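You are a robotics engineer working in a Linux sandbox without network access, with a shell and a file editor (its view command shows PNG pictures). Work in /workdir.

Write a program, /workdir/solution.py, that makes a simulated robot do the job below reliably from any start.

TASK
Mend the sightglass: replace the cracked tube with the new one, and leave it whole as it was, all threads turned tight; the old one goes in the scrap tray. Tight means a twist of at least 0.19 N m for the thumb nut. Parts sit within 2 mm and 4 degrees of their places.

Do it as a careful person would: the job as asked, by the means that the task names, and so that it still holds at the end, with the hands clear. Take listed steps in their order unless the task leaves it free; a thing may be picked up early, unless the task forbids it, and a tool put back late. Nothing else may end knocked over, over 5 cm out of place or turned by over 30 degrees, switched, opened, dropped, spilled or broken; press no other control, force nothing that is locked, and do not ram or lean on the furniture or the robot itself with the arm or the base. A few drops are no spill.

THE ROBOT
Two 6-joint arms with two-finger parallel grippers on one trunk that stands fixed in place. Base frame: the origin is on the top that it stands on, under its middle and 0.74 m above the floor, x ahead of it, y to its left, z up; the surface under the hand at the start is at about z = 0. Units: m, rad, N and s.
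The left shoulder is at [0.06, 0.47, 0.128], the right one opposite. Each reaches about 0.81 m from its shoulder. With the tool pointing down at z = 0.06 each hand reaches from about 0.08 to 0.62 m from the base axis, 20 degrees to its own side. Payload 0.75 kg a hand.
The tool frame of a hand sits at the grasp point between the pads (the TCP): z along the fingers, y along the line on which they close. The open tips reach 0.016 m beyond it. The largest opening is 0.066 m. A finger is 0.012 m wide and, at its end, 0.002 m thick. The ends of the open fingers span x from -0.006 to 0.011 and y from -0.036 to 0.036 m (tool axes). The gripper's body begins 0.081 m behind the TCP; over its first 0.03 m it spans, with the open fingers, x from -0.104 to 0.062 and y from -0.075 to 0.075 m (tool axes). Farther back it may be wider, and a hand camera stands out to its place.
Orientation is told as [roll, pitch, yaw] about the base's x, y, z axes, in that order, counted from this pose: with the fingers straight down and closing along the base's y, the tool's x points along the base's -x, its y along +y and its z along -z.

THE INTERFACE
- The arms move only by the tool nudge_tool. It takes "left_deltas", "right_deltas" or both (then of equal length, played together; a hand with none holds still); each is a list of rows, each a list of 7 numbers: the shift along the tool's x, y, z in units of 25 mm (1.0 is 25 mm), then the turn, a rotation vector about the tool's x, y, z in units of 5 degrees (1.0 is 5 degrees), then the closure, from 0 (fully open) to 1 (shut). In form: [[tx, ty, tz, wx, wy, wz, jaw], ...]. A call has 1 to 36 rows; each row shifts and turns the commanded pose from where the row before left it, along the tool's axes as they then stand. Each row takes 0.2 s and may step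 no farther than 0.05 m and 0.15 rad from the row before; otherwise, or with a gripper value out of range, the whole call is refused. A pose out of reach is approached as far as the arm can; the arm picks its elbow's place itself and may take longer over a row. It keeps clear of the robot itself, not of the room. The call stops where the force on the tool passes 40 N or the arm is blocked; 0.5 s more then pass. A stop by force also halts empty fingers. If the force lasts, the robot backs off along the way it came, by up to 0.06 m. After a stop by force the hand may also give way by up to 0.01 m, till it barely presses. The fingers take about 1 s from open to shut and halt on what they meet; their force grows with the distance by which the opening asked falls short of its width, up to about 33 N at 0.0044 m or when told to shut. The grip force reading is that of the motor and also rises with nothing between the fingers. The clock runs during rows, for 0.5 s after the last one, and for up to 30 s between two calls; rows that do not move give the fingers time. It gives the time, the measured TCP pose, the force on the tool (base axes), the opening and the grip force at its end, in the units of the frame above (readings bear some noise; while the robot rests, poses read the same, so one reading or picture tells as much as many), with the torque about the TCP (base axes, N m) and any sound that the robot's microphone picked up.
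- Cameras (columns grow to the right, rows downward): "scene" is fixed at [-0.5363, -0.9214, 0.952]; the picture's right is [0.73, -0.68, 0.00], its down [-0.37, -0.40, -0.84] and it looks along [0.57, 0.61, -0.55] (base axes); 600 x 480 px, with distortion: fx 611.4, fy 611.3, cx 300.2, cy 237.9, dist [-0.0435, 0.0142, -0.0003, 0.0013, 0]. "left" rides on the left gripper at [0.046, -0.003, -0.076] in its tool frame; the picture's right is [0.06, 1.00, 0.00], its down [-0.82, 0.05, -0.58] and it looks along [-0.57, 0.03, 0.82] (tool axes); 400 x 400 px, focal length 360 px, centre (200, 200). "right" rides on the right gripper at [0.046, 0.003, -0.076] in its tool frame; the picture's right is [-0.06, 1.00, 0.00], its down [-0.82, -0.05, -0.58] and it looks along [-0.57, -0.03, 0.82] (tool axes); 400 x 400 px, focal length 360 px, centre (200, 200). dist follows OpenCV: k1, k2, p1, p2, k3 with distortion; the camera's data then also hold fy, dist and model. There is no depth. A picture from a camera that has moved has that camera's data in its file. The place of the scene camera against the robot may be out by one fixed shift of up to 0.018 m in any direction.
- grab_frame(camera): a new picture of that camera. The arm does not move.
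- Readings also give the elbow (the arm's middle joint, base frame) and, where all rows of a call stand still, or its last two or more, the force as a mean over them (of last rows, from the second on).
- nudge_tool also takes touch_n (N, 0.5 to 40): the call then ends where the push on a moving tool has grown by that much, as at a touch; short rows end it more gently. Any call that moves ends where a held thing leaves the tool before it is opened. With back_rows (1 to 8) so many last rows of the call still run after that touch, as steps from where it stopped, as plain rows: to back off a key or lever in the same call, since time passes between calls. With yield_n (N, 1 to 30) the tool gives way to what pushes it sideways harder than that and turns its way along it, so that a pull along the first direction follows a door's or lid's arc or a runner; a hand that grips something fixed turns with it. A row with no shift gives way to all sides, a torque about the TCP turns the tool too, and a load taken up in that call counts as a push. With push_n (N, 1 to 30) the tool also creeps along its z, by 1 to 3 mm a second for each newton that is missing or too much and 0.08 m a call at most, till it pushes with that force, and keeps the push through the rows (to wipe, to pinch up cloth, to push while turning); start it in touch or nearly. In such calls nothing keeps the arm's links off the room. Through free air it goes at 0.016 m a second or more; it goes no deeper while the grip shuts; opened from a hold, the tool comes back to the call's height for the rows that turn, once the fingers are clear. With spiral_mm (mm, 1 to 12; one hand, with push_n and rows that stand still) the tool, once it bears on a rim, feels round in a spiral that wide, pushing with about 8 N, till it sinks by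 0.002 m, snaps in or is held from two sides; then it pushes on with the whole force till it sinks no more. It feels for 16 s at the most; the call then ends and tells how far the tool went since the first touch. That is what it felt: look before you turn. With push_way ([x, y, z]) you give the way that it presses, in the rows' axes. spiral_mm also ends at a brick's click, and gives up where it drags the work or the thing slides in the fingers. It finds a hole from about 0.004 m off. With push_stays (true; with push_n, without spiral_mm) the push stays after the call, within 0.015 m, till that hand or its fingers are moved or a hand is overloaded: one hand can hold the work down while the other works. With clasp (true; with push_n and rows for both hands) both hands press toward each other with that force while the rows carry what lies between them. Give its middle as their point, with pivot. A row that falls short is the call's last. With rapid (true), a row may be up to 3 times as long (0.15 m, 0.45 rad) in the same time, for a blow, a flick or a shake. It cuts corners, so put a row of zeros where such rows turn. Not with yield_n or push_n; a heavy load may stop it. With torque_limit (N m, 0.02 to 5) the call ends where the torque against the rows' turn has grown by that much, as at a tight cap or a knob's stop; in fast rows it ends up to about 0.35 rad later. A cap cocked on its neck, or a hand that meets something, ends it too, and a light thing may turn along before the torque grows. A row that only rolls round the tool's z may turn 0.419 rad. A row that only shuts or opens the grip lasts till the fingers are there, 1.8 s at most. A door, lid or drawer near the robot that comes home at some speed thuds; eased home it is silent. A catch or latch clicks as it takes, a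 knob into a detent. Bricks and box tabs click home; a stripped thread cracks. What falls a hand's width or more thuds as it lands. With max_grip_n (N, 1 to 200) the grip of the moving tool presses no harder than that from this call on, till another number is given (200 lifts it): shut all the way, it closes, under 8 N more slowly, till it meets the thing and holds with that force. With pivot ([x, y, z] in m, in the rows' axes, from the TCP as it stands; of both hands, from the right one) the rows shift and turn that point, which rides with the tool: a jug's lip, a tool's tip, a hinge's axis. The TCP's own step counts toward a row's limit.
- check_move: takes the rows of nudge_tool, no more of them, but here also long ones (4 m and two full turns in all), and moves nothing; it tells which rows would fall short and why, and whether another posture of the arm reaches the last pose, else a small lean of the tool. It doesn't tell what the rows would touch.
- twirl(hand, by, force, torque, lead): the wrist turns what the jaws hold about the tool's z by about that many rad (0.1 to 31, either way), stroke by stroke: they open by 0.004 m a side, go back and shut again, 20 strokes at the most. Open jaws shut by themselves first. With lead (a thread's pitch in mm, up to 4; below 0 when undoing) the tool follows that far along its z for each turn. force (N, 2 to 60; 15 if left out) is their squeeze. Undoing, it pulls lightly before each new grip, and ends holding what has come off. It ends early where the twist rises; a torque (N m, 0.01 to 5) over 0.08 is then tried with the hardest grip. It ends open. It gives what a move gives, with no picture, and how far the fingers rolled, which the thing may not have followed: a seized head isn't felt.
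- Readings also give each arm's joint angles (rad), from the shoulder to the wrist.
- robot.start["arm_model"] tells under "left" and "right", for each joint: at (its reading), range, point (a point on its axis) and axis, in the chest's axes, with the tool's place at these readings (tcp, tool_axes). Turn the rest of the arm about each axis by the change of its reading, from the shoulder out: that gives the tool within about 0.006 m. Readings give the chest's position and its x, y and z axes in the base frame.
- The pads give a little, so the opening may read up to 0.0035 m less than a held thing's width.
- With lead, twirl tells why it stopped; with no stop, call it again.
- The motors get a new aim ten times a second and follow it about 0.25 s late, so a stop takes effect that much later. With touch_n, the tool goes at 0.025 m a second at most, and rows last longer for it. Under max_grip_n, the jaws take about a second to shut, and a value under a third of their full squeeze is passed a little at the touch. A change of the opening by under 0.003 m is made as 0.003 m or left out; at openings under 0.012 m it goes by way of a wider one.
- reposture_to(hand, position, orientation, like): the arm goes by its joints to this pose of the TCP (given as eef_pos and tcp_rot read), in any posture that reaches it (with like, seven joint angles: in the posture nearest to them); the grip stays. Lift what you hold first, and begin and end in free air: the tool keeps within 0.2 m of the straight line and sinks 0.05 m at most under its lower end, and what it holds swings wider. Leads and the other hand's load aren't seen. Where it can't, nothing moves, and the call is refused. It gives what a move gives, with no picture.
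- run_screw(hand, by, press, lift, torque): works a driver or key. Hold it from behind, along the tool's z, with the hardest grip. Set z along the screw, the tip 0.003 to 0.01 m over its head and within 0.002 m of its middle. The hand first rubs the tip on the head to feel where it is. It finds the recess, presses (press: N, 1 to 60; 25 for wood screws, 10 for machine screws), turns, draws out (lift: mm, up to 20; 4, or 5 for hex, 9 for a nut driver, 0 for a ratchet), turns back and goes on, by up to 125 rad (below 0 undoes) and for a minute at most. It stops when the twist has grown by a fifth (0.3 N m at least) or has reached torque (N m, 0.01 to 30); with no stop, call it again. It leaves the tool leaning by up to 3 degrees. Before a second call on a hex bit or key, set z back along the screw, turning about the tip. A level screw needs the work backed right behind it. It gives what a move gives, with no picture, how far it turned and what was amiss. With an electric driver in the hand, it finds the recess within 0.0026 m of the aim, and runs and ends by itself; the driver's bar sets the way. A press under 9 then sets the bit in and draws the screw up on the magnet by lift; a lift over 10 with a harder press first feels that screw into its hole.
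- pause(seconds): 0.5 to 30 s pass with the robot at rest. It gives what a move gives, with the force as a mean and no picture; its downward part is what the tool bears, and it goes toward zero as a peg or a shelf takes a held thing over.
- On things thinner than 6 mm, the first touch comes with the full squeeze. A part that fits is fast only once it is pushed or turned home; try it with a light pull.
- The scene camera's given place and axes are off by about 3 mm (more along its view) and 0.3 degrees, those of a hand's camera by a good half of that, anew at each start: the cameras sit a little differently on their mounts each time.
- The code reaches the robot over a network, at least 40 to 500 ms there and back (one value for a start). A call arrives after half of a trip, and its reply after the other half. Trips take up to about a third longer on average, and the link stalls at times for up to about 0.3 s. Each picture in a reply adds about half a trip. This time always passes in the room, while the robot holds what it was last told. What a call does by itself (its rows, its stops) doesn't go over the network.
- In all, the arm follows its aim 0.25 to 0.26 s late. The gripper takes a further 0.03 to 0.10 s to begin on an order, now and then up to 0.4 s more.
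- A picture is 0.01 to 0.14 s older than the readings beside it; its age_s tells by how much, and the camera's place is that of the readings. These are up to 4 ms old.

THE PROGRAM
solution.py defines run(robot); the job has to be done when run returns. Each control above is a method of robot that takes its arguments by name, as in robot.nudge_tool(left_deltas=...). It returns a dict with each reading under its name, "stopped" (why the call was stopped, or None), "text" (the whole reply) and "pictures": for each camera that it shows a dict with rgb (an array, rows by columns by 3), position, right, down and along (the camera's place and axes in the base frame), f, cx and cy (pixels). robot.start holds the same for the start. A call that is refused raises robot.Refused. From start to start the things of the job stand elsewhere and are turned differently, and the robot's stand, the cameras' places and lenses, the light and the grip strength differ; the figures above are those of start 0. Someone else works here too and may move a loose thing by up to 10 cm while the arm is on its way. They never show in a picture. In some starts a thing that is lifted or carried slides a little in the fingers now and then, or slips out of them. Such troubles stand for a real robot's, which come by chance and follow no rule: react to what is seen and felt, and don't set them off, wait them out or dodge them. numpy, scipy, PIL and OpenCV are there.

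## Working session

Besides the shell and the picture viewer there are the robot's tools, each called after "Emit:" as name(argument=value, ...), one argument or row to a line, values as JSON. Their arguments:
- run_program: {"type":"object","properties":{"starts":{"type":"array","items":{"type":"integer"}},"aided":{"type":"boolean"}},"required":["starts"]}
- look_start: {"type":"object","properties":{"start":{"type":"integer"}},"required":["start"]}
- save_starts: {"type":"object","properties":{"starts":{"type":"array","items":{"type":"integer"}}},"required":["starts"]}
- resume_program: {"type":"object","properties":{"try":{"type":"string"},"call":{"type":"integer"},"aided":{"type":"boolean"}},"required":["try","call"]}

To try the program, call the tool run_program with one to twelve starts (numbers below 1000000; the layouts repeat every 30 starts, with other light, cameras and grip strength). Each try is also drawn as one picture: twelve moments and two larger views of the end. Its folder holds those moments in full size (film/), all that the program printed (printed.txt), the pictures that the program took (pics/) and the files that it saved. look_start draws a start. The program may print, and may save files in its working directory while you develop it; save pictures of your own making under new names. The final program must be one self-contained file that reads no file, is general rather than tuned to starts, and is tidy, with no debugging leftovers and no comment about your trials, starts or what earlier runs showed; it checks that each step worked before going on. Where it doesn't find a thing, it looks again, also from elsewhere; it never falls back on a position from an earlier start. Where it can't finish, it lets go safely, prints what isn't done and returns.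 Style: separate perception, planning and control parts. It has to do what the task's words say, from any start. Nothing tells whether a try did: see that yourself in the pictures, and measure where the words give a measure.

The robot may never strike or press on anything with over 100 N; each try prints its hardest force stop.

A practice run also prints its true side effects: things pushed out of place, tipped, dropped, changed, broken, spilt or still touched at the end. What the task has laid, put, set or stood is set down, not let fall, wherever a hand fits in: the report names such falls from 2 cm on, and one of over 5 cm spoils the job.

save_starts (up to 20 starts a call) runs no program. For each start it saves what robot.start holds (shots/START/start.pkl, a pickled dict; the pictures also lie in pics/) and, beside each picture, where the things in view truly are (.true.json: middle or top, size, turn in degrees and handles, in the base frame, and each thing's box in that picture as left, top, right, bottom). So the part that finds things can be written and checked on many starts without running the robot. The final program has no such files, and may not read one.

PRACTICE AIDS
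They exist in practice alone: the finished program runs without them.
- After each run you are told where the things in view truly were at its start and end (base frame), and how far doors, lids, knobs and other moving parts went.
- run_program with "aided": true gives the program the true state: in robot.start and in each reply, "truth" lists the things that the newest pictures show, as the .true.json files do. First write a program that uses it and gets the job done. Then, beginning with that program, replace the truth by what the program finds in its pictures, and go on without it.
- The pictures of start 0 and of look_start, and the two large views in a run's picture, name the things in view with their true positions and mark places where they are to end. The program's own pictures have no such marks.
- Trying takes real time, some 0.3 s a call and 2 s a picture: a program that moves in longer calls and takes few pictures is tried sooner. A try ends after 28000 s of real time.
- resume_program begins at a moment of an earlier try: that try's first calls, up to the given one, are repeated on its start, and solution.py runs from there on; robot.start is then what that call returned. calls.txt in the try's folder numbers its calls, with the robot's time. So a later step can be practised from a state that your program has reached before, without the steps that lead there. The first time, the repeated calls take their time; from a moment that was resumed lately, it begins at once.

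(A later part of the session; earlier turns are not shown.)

View /tmp/m.png

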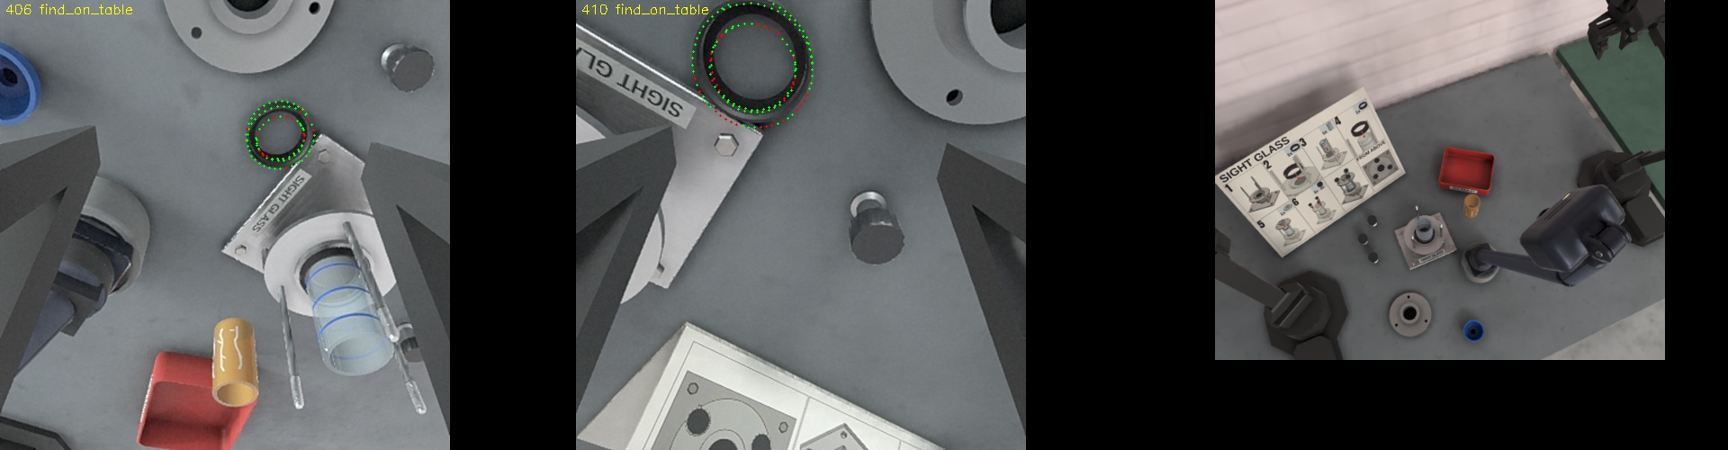

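```bash
cd /workdir && cat build.sh && wc -l src/*.py && cat src/70_job.py
```

```text
#!/bin/bash
cd /workdir; if [ -z "$1" ]; then cat src/*.py > solution.py; else cat src/*.py dev/devtools.py "$@" > solution.py; fi; cat src/*.py dev/devtools.py > dev/lib.py; python3 -m py_compile solution.py
  201 src/10_geometry.py
  211 src/20_parts.py
  258 src/30_perception.py
  222 src/35_finding.py
  173 src/40_planning.py
  376 src/50_arm.py
  436 src/60_skills.py
  275 src/70_job.py
 2152 total


# --------------------------------------------------------------------------------------
# The job
# --------------------------------------------------------------------------------------

class Job:
    """The left hand takes the glass apart and rebuilds it; the right one scraps the old tube."""

    # Looks at the glass: turn of the hand, its height, and how far back it stands.
    NEAR_LOOKS = [(0.6, 0.29, 0.05), (1.4, 0.25, 0.035), (0.6, 0.22, 0.02), (-0.3, 0.27, 0.045),
                  (-1.2, 0.24, 0.03), (0.0, 0.215, 0.015), (1.0, 0.27, 0.06), (-0.7, 0.25, 0.05)]
    FAR_LOOKS = [(0.0, 0.28, 0.14), (0.5, 0.24, 0.12), (-0.5, 0.24, 0.12), (0.0, 0.2, 0.11),
                 (0.9, 0.24, 0.11), (0.25, 0.26, 0.19), (-0.25, 0.22, 0.18), (-0.9, 0.24, 0.11)]

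    def __init__(self, robot):
        self.robot = robot
        hands = Hand(robot, "left"), Hand(robot, "right")
        self.bench = Bench(hands)
        self.left, self.right = (Worker(hand, self.bench) for hand in hands)
        self.glass = self.old_tube = self.new_tube = self.tray = None
        self.spots = {}

    def steps(self):
        return [self.find_glass, self.survey_bench, self.take_nuts_off, self.take_flange_off,
                self.take_seal_off, self.take_tube_out, self.put_tube_in, self.put_seal_on,
                self.put_flange_on, self.put_nuts_on, self.tighten_nuts, self.scrap_tube]

    # ---- finding things

    def scene(self):
        """A view from the fixed camera, brought into line with the glass once that is known."""
        view = View(self.robot.grab_frame(camera="scene")["pictures"]["scene"],
                    spread=spread(0.012, 0.3 * DEG))
        if self.glass:
            expected, bodies = view.T, self.glass.bodies()
            align_roughly(view, bodies, view, 25)
            fit([view], bodies, 2.0, {view: expected})
        view.spread = None
        return view

    def overviews(self, bearings=(-125, -70, -15), radius=0.13):
        """Views of the table from high above the left arm's base."""
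        hand = self.left.hand
        for bearing in np.array(bearings) * DEG:
            place = hand.chain.points[0] * (1, 1, 0) + radius * direction(bearing) + (0, 0, 0.31)
            self.left.travel(pointing_down(place, bearing))
            yield hand.view()

    def first_views(self):
        yield self.scene()
        self.left.withdraw()
        yield self.scene()
        yield from self.overviews((-70, -100, -45), 0.22)

    def find_glass(self):
        for worker in (self.left, self.right):
            worker.hand.find_mount(self.robot.start["pictures"][worker.hand.side])
        if self.right.hand.T[1, 3] > -0.35:
            self.right.withdraw()
        calibration = self.left.hand.calibration
        for view in self.first_views():
            for guess in glass_guesses(view):
                if self.left.calibrate(guess, OLD_TUBE, self.NEAR_LOOKS, 6):
                    calibration.anchor = calibration.stand()
                    self.glass = Glass(calibration.anchor)
                    self.old_tube = self.glass.tube
                    self.bench.things += self.glass.bodies()
                    return
                calibration.restart(guess)
        raise Unfinished("the sight glass is not to be found")

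    def survey_bench(self):
        bench, left = self.bench, self.left
        scenes, views = [self.scene()], list(self.overviews())
        scenes.append(self.scene())
        for find in (find_leaflet, find_tray):
            found = find([scenes[-1], *views], bench.things)
            found = found or find([self.scene(), *self.overviews((-40, -90), 0.2)], bench.things)
            bench.things += [found] if found else []
        bell = find_bell([*views, *scenes], bench.things)
        bench.things += [bell] if bell else []
        self.tray = next((thing for thing in bench.things if thing.shape is TRAY), None)
        middle = np.array([0.15, 0.25, 0])
        self.new_tube = tube = Part("new tube", NEW_TUBE, pose(middle))
        places = bench.free_places(tube, middle, (0.3, 0.35), 0.003)
        tube.T = (surest(find_on_table(views, NEW_TUBE, places, bench.things), 0.4) or tube).T
        left.seek(tube)
        bench.things.append(tube)
        bench.bare_within = bare_table(scenes + views, bench.things, self.glass.stand.T[:3, 3])
        self.plan_parking()

    # ---- moving parts

    def free_spot(self, hand, part):
        """A place on the table for a part; the right hand has to reach the old tube there."""
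        stand = self.glass.stand
        if part is self.old_tube:
            taker, near = self.right.hand, (self.tray or stand).T[:3, 3]
        else:
            taker, near = hand, hand.chain.points[0] + 0.25 * direction(hand.bearing(stand.T))
        return parking_spot(self.bench, hand, taker, part, near)

    def plan_parking(self):
        """Choose places for the parts that come off, the most demanding first."""
        glass, things = self.glass, self.bench.things
        for part in (glass.tube, glass.flange, glass.upper_seal, *glass.nuts):
            self.spots[part] = self.free_spot(self.left.hand, part)
            things.append(Body(part.shape, self.spots[part]))
        del things[-len(self.spots):]

    def fetch(self, worker, part):
        glass = self.glass
        if part not in glass.seated:
            worker.take_from_table(part)
        elif part.shape is NUT and np.linalg.norm(gap(part.T, glass.home(part))[:3]) < 3 * MM:
            worker.unscrew(glass, part)
        elif part.shape is FLANGE:
            worker.take_from_glass(glass, part, glass.rod_yaws, 0.021)
        elif part.shape in (UPPER_SEAL, NUT):
            worker.take_from_glass(glass, part, ANY_YAW, 0.01)
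        else:
            worker.take_tube_out(glass, part)

    def transfer(self, worker, part, put):
        """Fetch a part and put it somewhere; begin again if it slips away or is held aslant."""
        for _ in range(6):
            try:
                self.fetch(worker, part)
                if part is self.old_tube or tilt(part.hold) < 10 * DEG:
                    return put()
                self.put_on_table(worker)
            except Dropped:
                worker.back_off(part)
                if worker is self.right and self.sees_tube_in_tray():
                    return
                if worker is self.right or not worker.sees_on_glass(self.glass, part):
                    worker.seek(part)
        raise Unfinished(f"the {part.name} keeps slipping from the fingers")

    def put_on_table(self, worker):
        """Stand what a hand holds on its planned place, or else on any that is free."""
        bench, part = self.bench, worker.hand.load
        spot = self.spots.pop(part, None)
        for _ in range(12):
            if spot is None or bench.clearance(apply(spot, part.shape.hull()), part) < 0.012:
                spot = self.free_spot(worker.hand, part)
            with suppress(Unreachable):
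                if worker.set_down(worker.hover(spot)[0]):
                    return
            bench.rule_out(spot)
            spot = None
        raise Unfinished(f"the {part.name} cannot be put down")

    def park(self, part):
        """Take a part out of the glass and stand it on the table."""
        self.transfer(self.left, part, lambda: self.put_on_table(self.left))

    def fit_in(self, part, yaws=ANY_YAW):
        """Put a part where it belongs in the glass; if it does not sit there, take it out again."""
        glass, left = self.glass, self.left

        def put():
            if part.shape is NUT:
                return left.screw_on(glass)
            left.insert(glass, yaws)
            left.release()

        for _ in range(3):
            self.transfer(left, part, put)
            glass.add(part)
            if part.shape is UPPER_SEAL and part.T[2, 3] > glass.home(part)[2, 3] + 2.5 * MM:
                left.press_seal_home(glass)
            if left.sees_seated(glass, part):
                return
        raise Unfinished(f"the {part.name} does not sit right")

    # ---- the steps

    def take_nuts_off(self):
        for nut in self.glass.nuts:
            self.park(nut)

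    def take_flange_off(self):
        self.park(self.glass.flange)

    def take_seal_off(self):
        self.park(self.glass.upper_seal)

    def take_tube_out(self):
        self.park(self.old_tube)

    def put_tube_in(self):
        self.glass.tube = self.new_tube
        self.fit_in(self.new_tube, self.glass.rod_yaws)

    def put_seal_on(self):
        self.fit_in(self.glass.upper_seal)

    def put_flange_on(self):
        self.fit_in(self.glass.flange, self.glass.rod_yaws)

    def put_nuts_on(self):
        for nut in self.glass.nuts:
            self.fit_in(nut)

    def tighten_nuts(self):
        glass, left = self.glass, self.left
        for _ in range(10):
            if all([left.tighten(glass, nut, 120 * DEG) for nut in glass.nuts]):
                left.withdraw()
                return
        raise Unfinished("the thumb nuts do not come tight")

    def sees_tube_in_tray(self):
        """Find the tray anew with the right hand's camera; True if the cracked tube is in it."""
        bench = self.bench
        centre = self.tray.T[:3, 3] if self.tray else self.old_tube.T[:3, 3] - (0, 0.15, 0)
        bench.things = bench.without(self.tray)
        for view, _ in self.right.roam(centre, 0.26, 0.15):
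            self.tray = find_tray([view], bench.things)
            if self.tray:
                bench.things.append(self.tray)
                return holds_amber(view, self.tray)
        raise Unfinished("the scrap tray is not to be found")

    def put_in_tray(self):
        """Put the held tube into the tray, or beside it if the tray is no longer where it was."""
        right, tube = self.right, self.old_tube
        goal, view = right.hover(raised(self.tray.T, TRAY_FLOOR), [self.tray])
        tray = Body(TRAY, self.tray.T, spread((4 * MM, 4 * MM, MM), (0, 0, 2 * DEG)))
        view.mask(tube)
        fit([view], [tray], 8.0)
        if tray.support > 0.4 and right.set_down(goal):
            return
        self.put_on_table(right)

    def scrap_tube(self):
        glass, right, tube = self.glass, self.right, self.old_tube
        if not right.calibrate(glass.stand.T, NEW_TUBE, self.FAR_LOOKS, 4):
            raise Unfinished("the right hand does not find the sight glass")
        right.hand.calibration.anchor = glass.stand.T
        for _ in range(4):
            if self.sees_tube_in_tray():
                right.withdraw()
                return
            self.transfer(right, tube, self.put_in_tray)
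        raise Unfinished("the cracked tube is not in the scrap tray")

    # ---- giving up

    def let_go(self):
        """Stand what the hands still hold on the table, and take the hands away."""
        for worker in (self.left, self.right):
            hand = worker.hand
            with suppress(Unfinished, Dropped, self.robot.Refused):
                if hand.load:
                    self.put_on_table(worker)
                elif hand.jaw == 1:
                    hand.grip(JAW_TRAVEL / 2)
                worker.withdraw()


def run(robot):
    job = Job(robot)
    steps = job.steps()
    try:
        while steps:
            steps[0]()
            steps.pop(0)
        print("The sight glass is mended and the cracked tube is in the scrap tray.")
    except (Unfinished, robot.Refused) as reason:
        print(f"Stopped: {reason}.")
        print("Not done:", ", ".join(step.__name__.replace("_", " ") for step in steps))
        job.let_go()
```

```bash
cd /workdir && cat src/60_skills.py
```

```text
# --------------------------------------------------------------------------------------
# Control: what a hand can do with the parts
# --------------------------------------------------------------------------------------

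class Worker:
    """A hand at the bench."""

    STROKE = 2.85
    NUT_GRIP = 0.043
    TIGHT = 0.36
    NUDGES = np.array([(0, 0), (0, 0), (1, 0), (-1, 0), (0, 1), (0, -1),
                       (1, 1), (-1, -1), (1, -1), (-1, 1)])

    # How deep a part sinks into its seat, how far above that the hand stops to look,
    # the force that presses the part home, and how near home it then has to be.
    SEATINGS = {OLD_TUBE: (0.012, 0.030, 10, 0.0025), NEW_TUBE: (0.008, 0.040, 10, 0.0025),
                UPPER_SEAL: (0.008, 0.025, 5, 0.0055), FLANGE: (0.019, 0.012, 5, 0.0025),
                NUT: (0.008, 0.012, 9, 0.004)}

    def __init__(self, hand, bench):
        self.hand, self.bench = hand, bench

    # ---- getting about

    def travel(self, goal):
        """Take the hand to goal; if it meets something on the way, try once more, higher up."""
        hand, stops = self.hand, 0
        for _ in range(3):
            paths = (hand.path(way) for way in routes(self.bench, hand, goal, stops * 0.035))
            path = next((path for path in paths if path and not hand.objections(path)), None)
            if path is None:
                break
            if hand.follow(path, rest=2):
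                return
            stops += bool(hand.reply["stopped"])
            if stops > 1:
                break
        raise Unreachable(f"the {hand.side} hand finds no way")

    def withdraw(self):
        self.travel(pointing_down(self.hand.chain.points[0] * (1, 1, 0) + (0.17, 0, 0.33), 0))

    def best_of(self, part, poses, ignored=(), rise=CARRYING_HEIGHT, T=None):
        """The best of these poses for a hand round a part; the flange keeps its heading."""
        T = part.T if T is None else T
        liked = part.same_turn(T) if part.shape is FLANGE and part.hold is not None else None
        return best_pose(self.bench, self.hand, poses, swept_hull(part.opening), [part, *ignored],
                         rise, liked, T)

    def grip_at_seat(self, glass, part, yaws, seat):
        poses = [part.grip_pose(yaw, seat) for yaw in yaws]
        return self.best_of(part, poses, [glass.tube, glass.upper_seal, glass.flange], 0.06, seat)

    # ---- looking

    def calibrate(self, stand, tube, looks, enough):
        """Look at the glass from several sides, to learn where the hand truly is."""
        hand = self.hand
        calibration = hand.calibration
        calibration.restart(stand)
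        for turn, z, back in looks:
            stand, first = calibration.stand(), not calibration.sightings
            yaw = hand.bearing(stand) + turn
            look = pointing_down(stand[:3, 3] + (0, 0, z) - back * direction(yaw), yaw)
            if self.bench.clearance(apply(look, hand.hull())) < 0.016:
                continue
            try:
                self.travel(look)
            except Unreachable:
                continue
            view = hand.view(spread=spread(0.015, 4 * DEG) if first else spread(0.004, 1.5 * DEG))
            bodies, expected = Glass(stand, tube).bodies(), view.T
            if first:
                scales, rolls = np.linspace(0.88, 1.12, 7), np.linspace(-0.12, 0.12, 7)
                align_roughly(view, bodies, view, 90, scales, rolls)
            else:
                align_roughly(view, bodies, view, 20)
            fit([view], bodies, 5.0, {view: expected})
            if support(bodies) > SURE:
                calibration.add(hand.q, view)
            if len(calibration.sightings) == enough:
                break
        return len(calibration.sightings) > enough / 2

    def sight(self, glass, loose=(), picture=None):
        """Fit the glass to a picture; gives the shift from the bench's frame to the hand's.

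        The parts named as loose may sit a little off their seats, and are moved to fit.
        """
        view = self.hand.view(picture, spread(0.7 * MM, 0.15 * DEG))
        expected, bodies = view.T, glass.bodies()
        for part in loose:
            part.spread = spread((1.5 * MM, 1.5 * MM, 1.0 * MM), (0.5 * DEG, 0.5 * DEG, 0))
        fit([view], bodies, 5.0, screens=[self.hand.load] if self.hand.load else [])
        for part in loose:
            part.spread = None
        return expected @ inverse(view.T)

    def sees_seated(self, glass, part):
        """Whether a picture shows the part where it belongs."""
        part.T = home = glass.home(part)
        self.sight(glass, [part])
        miss, part.T = gap(home, part.T), home
        return part.support > 0.4 and np.linalg.norm(miss[:3]) < 3 * MM

    def see_hold(self):
        """Find how the load sits in the fingers; gives the picture."""
        hand, part = self.hand, self.hand.load
        picture = hand.picture()
        view = View(picture, hand.calibration.mount)
        view.mask_fingers(np.eye(4), hand.opening)
        part.hold = find_hold(view, part)
        return picture

    def locate(self, part, view, centre, reach):
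        """Look in a view for a part that is on the table within reach of centre."""
        places = self.bench.free_places(part, centre, reach, 2 * MM)
        others = self.bench.without(part)
        found = find_on_table([view], part.shape, places, others)
        if part.shape in ON_ITS_SIDE and not surest(found, 0.6):
            found += find_on_table([view], part.shape, places, others, toppled=True)
        unmoved = [body for body in found if np.linalg.norm(gap(part.T, body.T)[:3]) < 6 * MM]
        best = surest(found) or surest(unmoved, 0.4)
        if best:
            part.settle_at(best.T)
        return bool(best)

    def look_at(self, place, height):
        """A view of a place on the table, or None if the hand cannot get one."""
        self.hand.jaw = 0.0
        try:
            self.travel(vantage(self.bench, self.hand, place, height))
        except Unreachable:
            return None
        return self.hand.view()

    def roam(self, centre, height=0.22, step=0.12):
        """Views of the table with the places that they show, ever farther from centre."""
        places = grid(centre * (1, 1, 0), 4 * step, step)
        for place in sorted(places, key=lambda place: np.linalg.norm(place - centre)):
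            if 0.1 < self.hand.radius(pose(place)) < 0.6 and abs(place[0] - 0.12) < 0.32:
                view = self.look_at(place, height)
                if view:
                    yield view, place

    def seek(self, part):
        for view, place in self.roam(part.T[:3, 3]):
            if self.locate(part, view, place, 0.14):
                return
        raise Unfinished(f"the {part.name} is not to be found")

    def back_off(self, part):
        """Open and lift the hand that has lost a part, which has then fallen from about there."""
        hand = self.hand
        lost = hand.T @ part.hold
        part.T = upright(*lost[:2, 3], 0, heading(lost))
        hand.grip(part.opening)
        with suppress(Unreachable):
            hand.move(raised(hand.T, 0.02), step=0.007)

    def sees_on_glass(self, glass, part):
        """Whether a lost part has fallen onto the glass."""
        hand, stand, lost, views = self.hand, glass.stand.T, part.T, []
        part.T, hand.jaw = raised(glass.seat(part), 0.02), 0.0
        for yaw in hand.bearing(stand) + np.array([-0.5, 0.7]):
            self.travel(pointing_down(stand[:3, 3] + (0, 0, 0.25) - 0.045 * direction(yaw), yaw))
            views.append(hand.view())
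        rise = glass.seat(part)[2, 3] + self.SEATINGS[part.shape][0] - glass.home(part)[2, 3]
        found = find_on_glass(views, part, glass, rise)
        part.T = found.T if found else lost
        if found:
            glass.add(part)
        return bool(found)

    # ---- taking and putting

    def grasp(self, part, grip):
        """Come down on a part and shut the jaws; False if they do not hold it."""
        hand = self.hand
        hand.grip(part.opening)
        arrived = hand.descend(grip)
        if not arrived:
            self.bench.snags.append(grip)
        if not arrived or abs(hand.grip(0) - part.width) > 3 * MM:
            hand.grip(part.opening)
            hand.move(raised(hand.T, 0.05), step=0.01)
            return False
        part.hold = inverse(hand.T) @ part.T
        part.hold[1, 3] -= apply(part.hold, (0, 0, part.height - FINGER_TIP))[1] + part.offset[1]
        hand.load = part
        return True

    def take_from_table(self, part):
        hand = self.hand
        for _ in range(8):
            grip = self.best_of(part, table_grips(part))
            above = grip @ pose((0, 0, -max(0.07, CARRYING_HEIGHT + FINGER_TIP - grip[2, 3])))
            hand.jaw, before = 0.0, part.T
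            self.travel(above)
            seen = self.locate(part, hand.view(), before[:3, 3], 0.11)
            if not seen:
                self.seek(part)
            step = gap(before, part.T) * (1, 1, 1, 1, 1, part.shape is FLANGE or part.toppled)
            if np.linalg.norm(step[:3]) > 0.01 or np.linalg.norm(step[3:]) > 20 * DEG:
                continue
            if not seen:
                self.travel(above)
            shift = displaced(before, step * (1, 1, 1, 0, 0, 1)) @ inverse(before)
            if self.grasp(part, shift @ grip):
                hand.move(raised(hand.T, 0.015), step=0.005)
                return
        raise Unfinished(f"the {part.name} could not be taken")

    def draw_out(self, height):
        """Lift the load straight up, as long as it comes easily."""
        hand, start = self.hand, self.hand.T
        for z in np.arange(3, height / MM + 3, 3.5) * MM:
            hand.move(raised(start, z), rest=2)
            if hand.push() < -20:
                hand.pressing = True
                hand.relax()
                return False
        return True

    def grip_in_glass(self, glass, part, yaws):
        hand = self.hand
        for _ in range(3):
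            grip = self.grip_at_seat(glass, part, yaws, part.T)
            hand.jaw = 0.0
            self.travel(raised(grip, 0.06))
            shift = self.sight(glass, [part])
            part.T = shift @ part.T
            if self.grasp(part, part.grip_pose(heading(grip))):
                glass.remove(part)
                return
        raise Unfinished(f"the {part.name} could not be gripped")

    def take_from_glass(self, glass, part, yaws, depth):
        """Lift a part off the glass, where it is held by depth of overlap."""
        for _ in range(3):
            self.grip_in_glass(glass, part, yaws)
            if self.draw_out(depth):
                return
            self.hand.press(raised(self.hand.T, -depth), 5)
            self.release()
            glass.add(part)
        raise Unfinished(f"the {part.name} does not come off")

    def rock_out(self):
        """Tip the held tube over the edge of its foot, so that its seal lets go, and lift it."""
        hand = self.hand
        hand.press(raised(hand.T, -6 * MM), 7)
        start, edge = hand.T, pose((-0.022, 0, hand.load.height))
        for angle in (3, 6, 9):
            tipped = start @ edge @ pose(axes=rot((0, angle * DEG, 0))) @ inverse(edge)
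            hand.move(raised(tipped, -2 * MM), rest=2)
            hand.pressing = True
            hand.press(raised(tipped, -6 * MM), 10)
        hand.relax()
        self.draw_out(0.014)
        hand.through([raised(start, 0.026), raised(start, 0.045)], step=0.005, rest=2)

    def take_tube_out(self, glass, tube):
        """Lift a tube out of the glass and leave the lower seal behind."""
        yaws = glass.rod_yaws[:1]
        for _ in range(8):
            self.grip_in_glass(glass, tube, yaws)
            self.rock_out()
            view = self.hand.view(self.see_hold())
            if not (seal_clings(view, tube) or seat_is_empty(view, glass.lower_seal, tube)):
                return
            self.insert(glass, yaws)
            self.release()
            tube.T = glass.seat(tube)
            glass.add(tube)
        raise Unfinished("the lower seal does not stay in its seat")

    def release(self):
        hand, part = self.hand, self.hand.load
        hand.relax()
        part.T, hand.load = hand.T @ part.hold, None
        hand.grip(part.opening)
        hand.move(raised(hand.T, 0.035), step=0.007)

    def hover(self, spot, ignored=()):
        """Bring the load over a spot; gives the tool's pose for standing it there, and a view."""
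        part = self.hand.load
        goal = self.best_of(part, placings(self.bench, self.hand, spot), ignored, T=spot)
        rest = goal @ part.hold
        self.travel(raised(goal, 0.055))
        view = self.hand.view(self.see_hold())
        return rest @ inverse(part.hold), view

    def set_down(self, goal):
        """Lower the load till it stands, and let go; False if it does not come to stand at goal."""
        hand, part = self.hand, self.hand.load
        for height in (0.032, 0.005):
            rests = not hand.descend(raised(goal, height), 2 * MM)
            if rests:
                break
        if not (rests or hand.press(raised(goal, -0.022), 4)) or hand.T[2, 3] > goal[2, 3] + 0.016:
            hand.move(raised(goal, 0.055), step=0.007)
            return False
        self.release()
        rest = goal @ part.hold
        part.T = displaced(rest, gap(rest, part.T) * (1, 1, 0, 0, 0, 1))
        return True

    def insert(self, glass, yaws):
        """Put the load into its seat in the glass; gives the tool's pose for that."""
        hand, part = self.hand, self.hand.load
        depth, above, force, within = self.SEATINGS[part.shape]
        loose = [glass.tube] if part.shape is UPPER_SEAL else []
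        grip = self.grip_at_seat(glass, part, yaws, glass.seat(part))
        self.travel(raised(grip, depth + above))
        for nudge in self.NUDGES:
            seat = self.sight(glass, loose, self.see_hold()) @ glass.seat(part)
            seat[:2, 3] += nudge * 1.3 * MM
            yaw = heading(grip)
            if part.shape is FLANGE:
                yaw += wrapped(part.same_turn(seat) - yaw, THIRDS[1])
            goal = part.held_pose(yaw, seat)
            if hand.descend(raised(goal, depth + 3 * MM)):
                hand.press(raised(goal, -3 * MM), force)
            if hand.T[2, 3] < goal[2, 3] + within:
                return goal
            hand.move(raised(goal, depth + 0.012), step=0.004, rest=2)
        raise Unfinished(f"the {part.name} does not go into its seat")

    def press_seal_home(self, glass):
        """Push the upper seal down on the tube with both fingertips."""
        hand, seal = self.hand, glass.upper_seal
        yaw = heading(self.grip_at_seat(glass, glass.tube, glass.rod_yaws, glass.tube.T))
        goal = pointing_down(apply(glass.home(seal), (0, 0, 0.011 + FINGER_TIP)), yaw)
        hand.grip(0.04)
        self.travel(raised(goal, 0.025))
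        goal = self.sight(glass, [seal]) @ goal
        if hand.descend(raised(goal, 0.008), within=MM):
            hand.press(raised(goal, -2 * MM), 6)
        hand.move(raised(goal, 0.03), step=0.007)

    # ---- threads

    def centre_on(self, nut):
        """Bring the tool over a nut; never too low, where the fingers would meet the flange."""
        hand = self.hand
        for _ in range(4):
            goal = pointing_down(nut.T[:3, 3] + (0, 0, self.NUT_GRIP), heading(hand.T))
            miss = gap(goal, hand.T)[:3] / MM
            if np.hypot(*miss[:2]) < 1.3 and -1.3 < miss[2] < 2.2 and tilt(hand.T) < DEG:
                return
            hand.move(goal, rest=2)
            hand.relax()
        if hand.T[2, 3] < goal[2, 3] - 1.3 * MM:
            hand.move(raised(goal, 3 * MM), rest=2)
            hand.relax()

    def stroke(self, nut, start, by, **options):
        """Let go of a nut, roll back to start, grip it and turn it; gives the turns made."""
        hand = self.hand
        hand.jaw = 1 - nut.opening / JAW_TRAVEL
        if hand.T[2, 3] < nut.T[2, 3] + self.NUT_GRIP - 1.3 * MM:
            self.centre_on(nut)
        hand.roll(start)
        self.centre_on(nut)
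        hand.jaw, before = 1.0, hand.q[5]
        hand.roll(np.clip(before + by, -self.STROKE, self.STROKE), **options)
        turns = (hand.q[5] - before) / TURN if abs(hand.opening - nut.width) < 3 * MM else 0.0
        nut.T = at_height(nut.T, min(nut.T[2, 3] + turns * PITCH, THREAD_START))
        return turns

    def reach_nut(self, glass, nut, roll):
        """Bring the open fingers round a nut on its rod."""
        hand = self.hand
        nut.T, yaw = glass.home(nut), hand.bearing(nut.T) + roll
        hand.jaw = 1 - nut.opening / JAW_TRAVEL
        self.travel(pointing_down(nut.T[:3, 3] + (0, 0, self.NUT_GRIP + 0.03), yaw))
        nut.T = upright(*apply(self.sight(glass), nut.T[:3, 3]))
        hand.descend(pointing_down(nut.T[:3, 3] + (0, 0, self.NUT_GRIP), yaw), within=MM)
        hand.relax()

    def unscrew(self, glass, nut):
        hand, turns = self.hand, 0.0
        self.reach_nut(glass, nut, 0.0)
        for _ in range(12):
            turns += self.stroke(nut, -self.STROKE, TURN)
            if turns > 6.2:
                nut.hold = inverse(hand.T) @ nut.T
                if self.draw_out(ROD_TOP - THREAD_START + 3 * MM):
                    hand.load = nut
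                    glass.remove(nut)
                    return
        raise Unfinished("a thumb nut does not come off")

    def screw_on(self, glass):
        """Set the held nut on its rod and spin it down to just above the flange."""
        hand, nut, turns = self.hand, self.hand.load, 5.6
        nut.T = self.insert(glass, ANY_YAW) @ nut.hold
        hand.load = None
        hand.relax()
        while turns > 0.03:
            turns += self.stroke(nut, self.STROKE, -turns * TURN, torque_limit=0.25)
            if hand.reply["stopped"] or abs(hand.opening - nut.width) > 3 * MM:
                break
        self.leave_nut(nut)

    def feels_tight(self):
        """Turn a gripped nut on in small steps, as long as it resists; True once it is tight."""
        hand, felt = self.hand, []
        for _ in range(14):
            hand.send([[0, 0, 0, 0, 0, 0.025 / (5 * DEG), 1.0]] + hand.still(1))
            felt.append(hand.reading("ft_torque")[2])
            if len(felt) > 2 and not 0.13 < np.mean(felt[-2:]) < self.TIGHT:
                break
        return np.mean(felt[-2:]) >= self.TIGHT

    def tighten(self, glass, nut, angle):
        """Give a nut at most this much more of a turn; True if it was tight already."""
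        hand = self.hand
        self.reach_nut(glass, nut, angle / 2)
        hand.grip(0)
        start = hand.q[5]
        tight = self.feels_tight()
        if not tight and not hand.roll(start - angle, 0.1, torque_limit=0.2):
            tight = self.feels_tight()
        turned = start - hand.q[5]
        self.leave_nut(nut)
        return tight and turned < 15 * DEG

    def leave_nut(self, nut):
        hand = self.hand
        hand.send([[0, 0, 0, 0, 0, -0.03 / (5 * DEG), 1.0]])
        hand.grip(nut.opening)
        hand.move(raised(hand.T, 0.03), step=0.007)
```

```bash
cd /workdir && cat src/40_planning.py src/20_parts.py
```

```text
# --------------------------------------------------------------------------------------
# Planning: room for the hands, routes, grips and places to put things
# --------------------------------------------------------------------------------------

ANY_YAW = np.arange(0, 360, 15) * DEG
CARRYING_HEIGHT = 0.095

# Grips for a part on its side: the hand's turn from the part's heading, and its lean.
STRAIGHT = [(0, 0), (np.pi, 0)]
LEANING = [(0, 35 * DEG), (np.pi, -55 * DEG)]


class Unfinished(Exception):
    """A step that could not be done."""


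class Unreachable(Unfinished):
    """A pose that the hand cannot get to."""


class Bench:
    """What stands where."""

    def __init__(self, hands):
        self.things = [Body(MAST, np.eye(4))]
        self.things += [Body(ARM_BASE, upright(*hand.chain.points[0, :2])) for hand in hands]
        self.bare_within = None
        self.snags = []

    def without(self, *things):
        return [thing for thing in self.things if thing not in things]

    def distances(self, points, *ignored):
        return np.min([thing.shape.distance(apply(inverse(thing.T), points))
                       for thing in self.without(*ignored)], axis=0)

    def clearance(self, points, *ignored):
        return self.distances(points, *ignored).min()

    def snags_near(self, T):
        """How often a hand has met something on its way down to about this pose."""
        steps = (gap(snag, T) for snag in self.snags)
        return sum(np.linalg.norm(step[:3]) < 0.01 and np.linalg.norm(step[3:]) < 40 * DEG
                   for step in steps)

    def rule_out(self, spot):
        """Put nothing at this spot any more."""
        self.bare_within[np.linalg.norm(TABLE[:, :2] - spot[:2, 3], axis=1) < 0.035] = 0

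    def free_places(self, part, centre, reach, step):
        """Places round centre where a part could stand without being in another thing."""
        places = grid(centre * (1, 1, 0), reach, step)
        return places[self.distances(places + (0, 0, 2 * MM), part) > 0.008]


def routes(bench, hand, goal, lift):
    """Ways to goal, by lift higher than what is in the way asks for: direct, then detours."""
    hull = hand.hull()

    def room(T):
        return bench.clearance(apply(T, hull), hand.load)

    def lowest(T, margin):
        z = CARRYING_HEIGHT + T[2, 3] - apply(T, hull)[:, 2].min()
        while z < 0.33 and room(at_height(T, z)) < margin:
            z += 0.006
        return z

    for margin, radius in product((0.014, 0.004), (np.inf, 0.3, 0.24, 0.18)):
        stations = [hand.T]
        for corner in (hand.drawn_in(hand.T, radius), hand.drawn_in(goal, radius), goal):
            corner = at_height(corner, hand.T[2, 3])
            if np.abs(gap(stations[-1], corner)).max() > 1e-4:
                stations += hand.stations(stations[-1], corner, 0.022, 0.13)
        needs = ndimage.maximum_filter1d([lowest(T, margin) for T in stations], 3)
        needs[0], needs[-1] = max(needs[0], hand.T[2, 3]), max(needs[-1], goal[2, 3])
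        rising, falling = np.maximum.accumulate(needs), np.maximum.accumulate(needs[::-1])[::-1]
        apart = np.abs(np.subtract.outer(*[np.arange(len(needs))] * 2))
        heights = (np.minimum(rising, falling) - 0.015 * apart).max(1) + lift
        way = [at_height(T, z) for T, z in zip(stations, heights)]
        if min(map(room, way)) > min(0.01, room(way[0]), room(way[-1])) - 2 * MM:
            yield way + [goal]


def possible(bench, hand, T, hull, ignored, rise, room=0.0, spare=0.2):
    """Whether the hand has that much room at T, and can be lifted from there by rise.

    The arms keep off their outer sides, where no camera has looked.
    """
    outward = hand.bearing(T) * np.sign(hand.chain.points[0, 1])
    return (outward < 45 * DEG and abs(hand.roll_at(T)) < 2.7
            and bench.clearance(apply(T, hull), *ignored) > room
            and hand.reaches(raised(T, rise), spare))


def best_pose(bench, hand, poses, hull, ignored=(), rise=0.0, liked=None, work=np.eye(4)):
    """The pose with enough room, in line with the work, and near the liked or present heading."""
    def merit(T):
        if liked is None:
            turning = 0.002 * abs(hand.roll_at(T) - hand.roll_at(hand.T))
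        else:
            turning = 0.01 * abs(wrapped(heading(T) - liked))
        return (min(bench.clearance(apply(T, hull), *ignored), 0.025)
                - turning - 0.1 * tilt(inverse(work) @ T) - 0.04 * bench.snags_near(T))

    poses = sorted(poses, key=merit, reverse=True)
    for margin, spare in ((0.02, 0.2), (0.005, 0.06)):
        for T in poses:
            if (possible(bench, hand, T, hull, ignored, rise, spare=spare)
                    and hand.keeps_clear(T, margin)):
                return T
    raise Unreachable(f"the {hand.side} hand has no room to get there")


def table_grips(part):
    """The poses for gripping a part on the table: straight down, or leaning for more reach."""
    if part.toppled:
        return part.side_grips(part.T, STRAIGHT if part.shape is OLD_TUBE else LEANING + STRAIGHT)
    yaws = heading(part.T) + THIRDS if part.shape is FLANGE else ANY_YAW
    leans = np.array([0, -15, -30, 20, 35]) * DEG
    return [part.grip_pose(yaw, lean=lean) for lean in leans for yaw in yaws]


def placings(bench, hand, spot):
    """The poses for standing the load at a spot; what is held crosswise is laid there instead.

    Unless it is the cracked tube, it is laid so that a leaning hand can take it and stand it up.
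    """
    part = hand.load
    if tilt(part.hold) < 65 * DEG:
        return [part.held_pose(yaw, spot) for yaw in ANY_YAW]
    rests = [spot @ upright(0, 0, 0, yaw) @ ON_ITS_SIDE[part.shape] for yaw in ANY_YAW]
    hull = swept_hull(part.opening)
    return [rest @ inverse(part.hold) for rest in rests if part.shape is OLD_TUBE
            or any(possible(bench, hand, T, hull, [part], CARRYING_HEIGHT, 0.01)
                   for T in part.side_grips(rest, LEANING))]


def vantage(bench, hand, place, height):
    """A pose from which the hand's camera has a free view of a place on the table."""
    place = place * (1, 1, 0)
    poses = [pointing_down(place + (0, 0, height) - 0.35 * height * direction(yaw), yaw)
             for yaw in ANY_YAW[::2]]
    screens = [(thing.shape, inverse(thing.T)) for thing in bench.things
               if thing.shape.distance(apply(inverse(thing.T), [place])) > 0.01]
    poses = [T for T in poses if not any(
        shape.hides(apply(back, [place]), (back @ T @ hand.calibration.mount)[:3, 3])
        for shape, back in screens)]
    return best_pose(bench, hand, poses, hand.hull())


def parking_spot(bench, giver, taker, part, near):
    """A bare place close to near, where one hand can put the part down and one can take it."""
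    hull, fingers = part.shape.hull(), hand_hull(JAW_TRAVEL)
    places = TABLE[bench.bare_within > np.hypot(*hull[:, :2].T).max() + 0.012]
    places = sorted(places, key=lambda place: np.linalg.norm(place[:2] - near[:2]))

    def has_room(hand, spot, leans, room):
        grips = (part.grip_pose(yaw, spot, lean) for lean in leans for yaw in ANY_YAW[::2])
        return sum(possible(bench, hand, T, fingers, [part], CARRYING_HEIGHT + 0.015, room / 2)
                   for T in grips) > 60 * room

    for room, nearest, farthest, leans in ((0.05, 0.22, 0.52, [0]), (0.03, 0.21, 0.53, [0]),
                                           (0.015, 0.18, 0.54, [0]),
                                           (0.015, 0.18, 0.6, [-15 * DEG, -30 * DEG])):
        for spot in map(pose, places):
            if (nearest < giver.radius(spot) < 0.54 and nearest < taker.radius(spot) < farthest
                    and bench.clearance(apply(spot, hull), part) > room
                    and has_room(giver, spot, [0], room) and has_room(taker, spot, leans, room)):
                return spot
    raise Unfinished(f"there is no free place for the {part.name}")


# --------------------------------------------------------------------------------------
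# The parts. Each has its origin in the middle of its foot.
# --------------------------------------------------------------------------------------

THIRDS = np.arange(3) * 120 * DEG
ROD_PLACES = [0.044 * direction(angle) for angle in THIRDS]
NUT_SEAT, THREAD_START, ROD_TOP, PITCH = 0.146, 0.152, 0.160, 0.001
TRAY_FLOOR = 0.004


def polygon(corners, contrast=0):
    return Shape(lines=[(corners[k - 1], corners[k], contrast) for k in range(len(corners))])


def box(half_x, half_y, top):
    corners = [(x * half_x, y * half_y, top) for x, y in ((1, 1), (-1, 1), (-1, -1), (1, -1))]
    block = np.r_[np.eye(3), -np.eye(3)[:2]], np.array([half_x, half_y, top, half_x, half_y])
    return polygon(corners) + Shape(blocks=[block])


def nut_shape():
    knob, stem, foot, neck, top = 0.0125, 0.0075, 0.009, 0.0225, 0.036
    return Shape([(0, 0, 0, 0.012, neck, top), (0, 0, 0, stem, 0, neck), (0, 0, 0, foot, 0, 0.003)],
                 [(0, 0, 0.012, top, 1), (0, 0, knob, neck, 1), (0, 0, foot, 0.002, 0)],
                 [(0, 0, knob, 0.024, 0.035, 1), (0, 0, stem, 0.004, neck, 0)])


def flange_shape():
    bore, lip, rim = 0.0173, 0.0252, 0.0539
    return Shape([(0, 0, bore, rim, 0.005, 0.011), (0, 0, bore, 0.0193, 0.011, 0.030),
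                  (0, 0, bore, lip, 0.030, 0.0337)],
                 [(0, 0, rim, 0.011, 0), (0, 0, rim, 0.005, 0), (0, 0, lip, 0.0337, 0),
                  (0, 0, bore, 0.0337, 1)]
                 + [(x, y, 0.0034, 0.011, 0) for x, y, _ in ROD_PLACES])


def stand_shape():
    rim, rod, shelf = 0.0539, 0.0029, 0.0594
    rods = Shape([(x, y, 0, rod, shelf, ROD_TOP) for x, y, _ in ROD_PLACES],
                 [(x, y, rod, ROD_TOP - 0.0003, 0) for x, y, _ in ROD_PLACES],
                 [(x, y, rod, shelf, ROD_TOP, 0) for x, y, _ in ROD_PLACES])
    return rods + box(0.0601, 0.0697, 0.006) + Shape(
        [(0, 0, 0, rim, 0.0535, shelf), (0, 0, 0, 0.02, 0, 0.0535)], [(0, 0, rim, shelf, 0)])


def seal_shape():
    hole, skirt, outer, lid, top = 0.0179, 0.0225, 0.025, 0.008, 0.011
    return Shape([(0, 0, skirt, outer, 0, top), (0, 0, hole, outer, lid, top)],
                 [(0, 0, outer, top, 0), (0, 0, outer, 0, 0), (0, 0, hole, top, 0),
                  (0, 0, hole, lid, 0)])


def tube_shape(clear):
    inner, outer, top = 0.0183, 0.0219, 0.0755
    rings = [(0, 0, outer, z, BLUE_LINE) for z in (0.0147, 0.038, 0.0623)]
    mouth = [(0, 0, inner, top, 0)]
    return Shape([(0, 0, inner, outer, 0, top)],
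                 [(0, 0, outer, top, 0), (0, 0, outer, 0, 0)] + (rings if clear else mouth),
                 [(0, 0, outer, 0, top, 0)], opaque=not clear)


def leaflet_shape():
    half, front, ridge, top = 0.21, -0.096, 0.055, 0.265
    face = np.array([0, -top, ridge - front]) / np.hypot(top, ridge - front)
    normals = np.array([face, (1, 0, 0), (-1, 0, 0), (0, 1, 0), (0, 0, 1)])
    corners = [(-half, front, 0.004), (half, front, 0.004), (half, ridge, top), (-half, ridge, top)]
    offsets = np.array([face @ corners[0], half, half, -front, top])
    return polygon(corners) + Shape(blocks=[(normals, offsets)])


NUT, FLANGE, STAND = nut_shape(), flange_shape(), stand_shape()
NEW_TUBE, OLD_TUBE = tube_shape(True), tube_shape(False)
UPPER_SEAL, LOWER_SEAL = seal_shape(), Shape([(0, 0, 0.0225, 0.025, 0, 0.011)])
TRAY, LEAFLET = box(0.0746, 0.0597, 0.036), leaflet_shape()
MAST = Shape([(0, 0, 0, 0.047, 0, 0.05), (0, 0, 0, 0.033, 0, 0.11)]
             + [(0.023 - z / 3, 0, 0, 0.025, z, z + 0.05) for z in np.arange(0.11, 0.5, 0.05)])
BELL = Shape([(0, 0, 0, 0.032, 0, 0.032)])
ARM_BASE = Shape([(0, 0, 0, 0.10, 0, 0.02), (0, 0, 0, 0.062, 0, 0.18)])

# How a part lies that has toppled: its top toward x, and the place to grip it over the origin.
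ON_ITS_SIDE = {shape: pose((0, 0, z), rot((0, angle * DEG, 0))) @ pose((0, 0, -grip))
               for shape, z, angle, grip in ((NUT, 0.0135, 81, 0.029), (NEW_TUBE, 0.022, 90, 0.038),
                                             (OLD_TUBE, 0.022, 90, 0.038))}

# The outline of one finger as its camera sees it, in tool axes, from its gripping face.
FINGER = np.array([[17.3, 23.8, -30.0], [8.2, 3.1, 16.5], [8.2, 0.0, 16.5],
                   [-1.5, 0.0, 16.5], [-21.7, 5.7, -40.0]]) * MM
FINGER_TIP = 0.0165
PADS = np.array([0, 0, FINGER_TIP / 2])
JAW_TRAVEL = 0.066


def finger_outlines(opening):
    return [FINGER * (1, side, 1) + (0, side * opening / 2, 0) for side in (-1, 1)]


def fingers_shape(opening):
    return Shape(lines=[(outline[k], outline[k + 1], 0)
                        for outline in finger_outlines(opening) for k in (0, 2, 3)])


def hand_hull(opening):
    """Points on the fingers and under the gripper's body, in tool axes."""
    tip = np.linspace((8, 3, 16), (-2, 3, 16), 5)
    root = np.linspace((25, 45, -81), (-36, 45, -81), 5)
    finger = np.linspace(tip, root, 12).reshape(-1, 3) * MM + (0, opening / 2, 0)
    return np.concatenate([finger, finger * (1, -1, 1),
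                           grid((-0.021, 0, -0.081), (0.083, 0.075), 0.015),
                           grid((-0.025, 0, -0.115), (0.105, 0.075), 0.03)])


def swept_hull(opening):
    """Points on the hand and in the space that it comes through, with a margin round its body."""
    body = [grid((-0.021, 0, -z), (0.091, 0.084), 0.014) for z in np.arange(0.081, 0.2, 0.014)]
    return np.concatenate([hand_hull(opening), hand_hull(opening) - (0, 0, 0.09), *body])


class Part(Body):
    """A thing that the hands handle, with the way it is gripped.

    The TCP stands height above its foot and offset from its axis, in tool axes. The jaws
    come down with the given opening and read width when they hold it.
    """

    GRIPS = {NUT: (0.039, (0, 0, 0), 0.036, 0.0245),
             FLANGE: (0.036, (0, 0, 0), 0.066, 0.0483),
             NEW_TUBE: (0.075, (0, 0, 0), 0.058, 0.0427),
             OLD_TUBE: (0.075, (0, 0, 0), 0.056, 0.0427),
             UPPER_SEAL: (0.023, (-0.0033, 0.0215, 0), 0.022, 0.007)}

    def __init__(self, name, shape, T):
        super().__init__(shape, T)
        self.name = name
        self.height, self.offset, self.opening, self.width = self.GRIPS[shape]
        self.hold = None

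    @property
    def toppled(self):
        return tilt(self.T) > 45 * DEG

    def settle_at(self, T):
        """Take on the pose T, or one that looks the same and is turned less from the last."""
        if tilt(T) < 45 * DEG:
            alike = [T @ upright(0, 0, 0, turn) for turn in THIRDS]
        else:
            side = ON_ITS_SIDE[self.shape]
            turns = [0] if self.shape is NUT else [0, np.pi]
            alike = [T @ inverse(side) @ upright(0, 0, 0, turn) @ side for turn in turns]
        self.T = min(alike, key=lambda T: np.linalg.norm(gap(self.T, T)[3:]))

    def same_turn(self, T):
        """The heading of the hand for holding the part at T just as it last held it."""
        return heading(T @ inverse(self.hold))

    def grip_pose(self, yaw, T=None, lean=0.0):
        """The tool's pose for gripping the part where it is, or where it would be at T."""
        middle = apply(self.T if T is None else T, (0, 0, self.height))
        leaning = pose(PADS, rot((0, lean, 0))) @ pose(-PADS)
        return pointing_down(middle, yaw) @ leaning @ pose(self.offset)

    def side_grips(self, T, grips):
        """The tool's poses for gripping the part on its side at T, for each turn and lean."""
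        side = ON_ITS_SIDE[self.shape]
        middle = apply(T, (0, 0, -side[0, 3] / side[0, 2]))
        return [pointing_down(middle, heading(T) + turn) @ pose(axes=rot((0, lean, 0)))
                @ pose(-PADS) for turn, lean in grips]

    def held_pose(self, yaw, T):
        """The tool's pose, turned to yaw, that holds the part upright at T."""
        tool = inverse(self.hold)
        return upright(*T[:3, 3], yaw - heading(tool)) @ tool


class Glass:
    """The sight glass and the parts that sit in it."""

    SEATS = {OLD_TUBE: 0.061, NEW_TUBE: 0.061, UPPER_SEAL: 0.129, FLANGE: 0.136}

    def __init__(self, stand, tube=OLD_TUBE):
        self.stand = Body(STAND, stand)
        self.lower_seal = Body(LOWER_SEAL, raised(stand, 0.058))
        self.tube = Part("cracked tube", tube, raised(stand, self.SEATS[tube]))
        self.upper_seal = Part("upper seal", UPPER_SEAL, raised(stand, self.SEATS[UPPER_SEAL]))
        self.flange = Part("top flange", FLANGE, raised(stand, self.SEATS[FLANGE]))
        self.nuts = [Part("thumb nut", NUT, stand @ pose(place + (0, 0, NUT_SEAT)))
                     for place in ROD_PLACES]
        self.rod_yaws = heading(stand) + THIRDS
        self.seated = [self.tube, self.upper_seal, self.flange, *self.nuts]

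    def seat(self, part):
        """Where a part belongs; for a nut, where it meets the thread of its rod."""
        if part.shape is NUT:
            return self.stand.T @ pose(ROD_PLACES[self.nuts.index(part)] + (0, 0, THREAD_START))
        if part.shape is UPPER_SEAL:
            return pose(apply(self.tube.T, (0, 0, self.SEATS[UPPER_SEAL] - self.SEATS[NEW_TUBE])))
        return raised(self.stand.T, self.SEATS[part.shape])

    def home(self, part):
        """Where a part is to end."""
        return at_height(self.seat(part), NUT_SEAT) if part.shape is NUT else self.seat(part)

    def bodies(self):
        return [self.stand, self.lower_seal, *self.seated]

    def remove(self, part):
        self.seated.remove(part)

    def add(self, part):
        self.seated.append(part)
```

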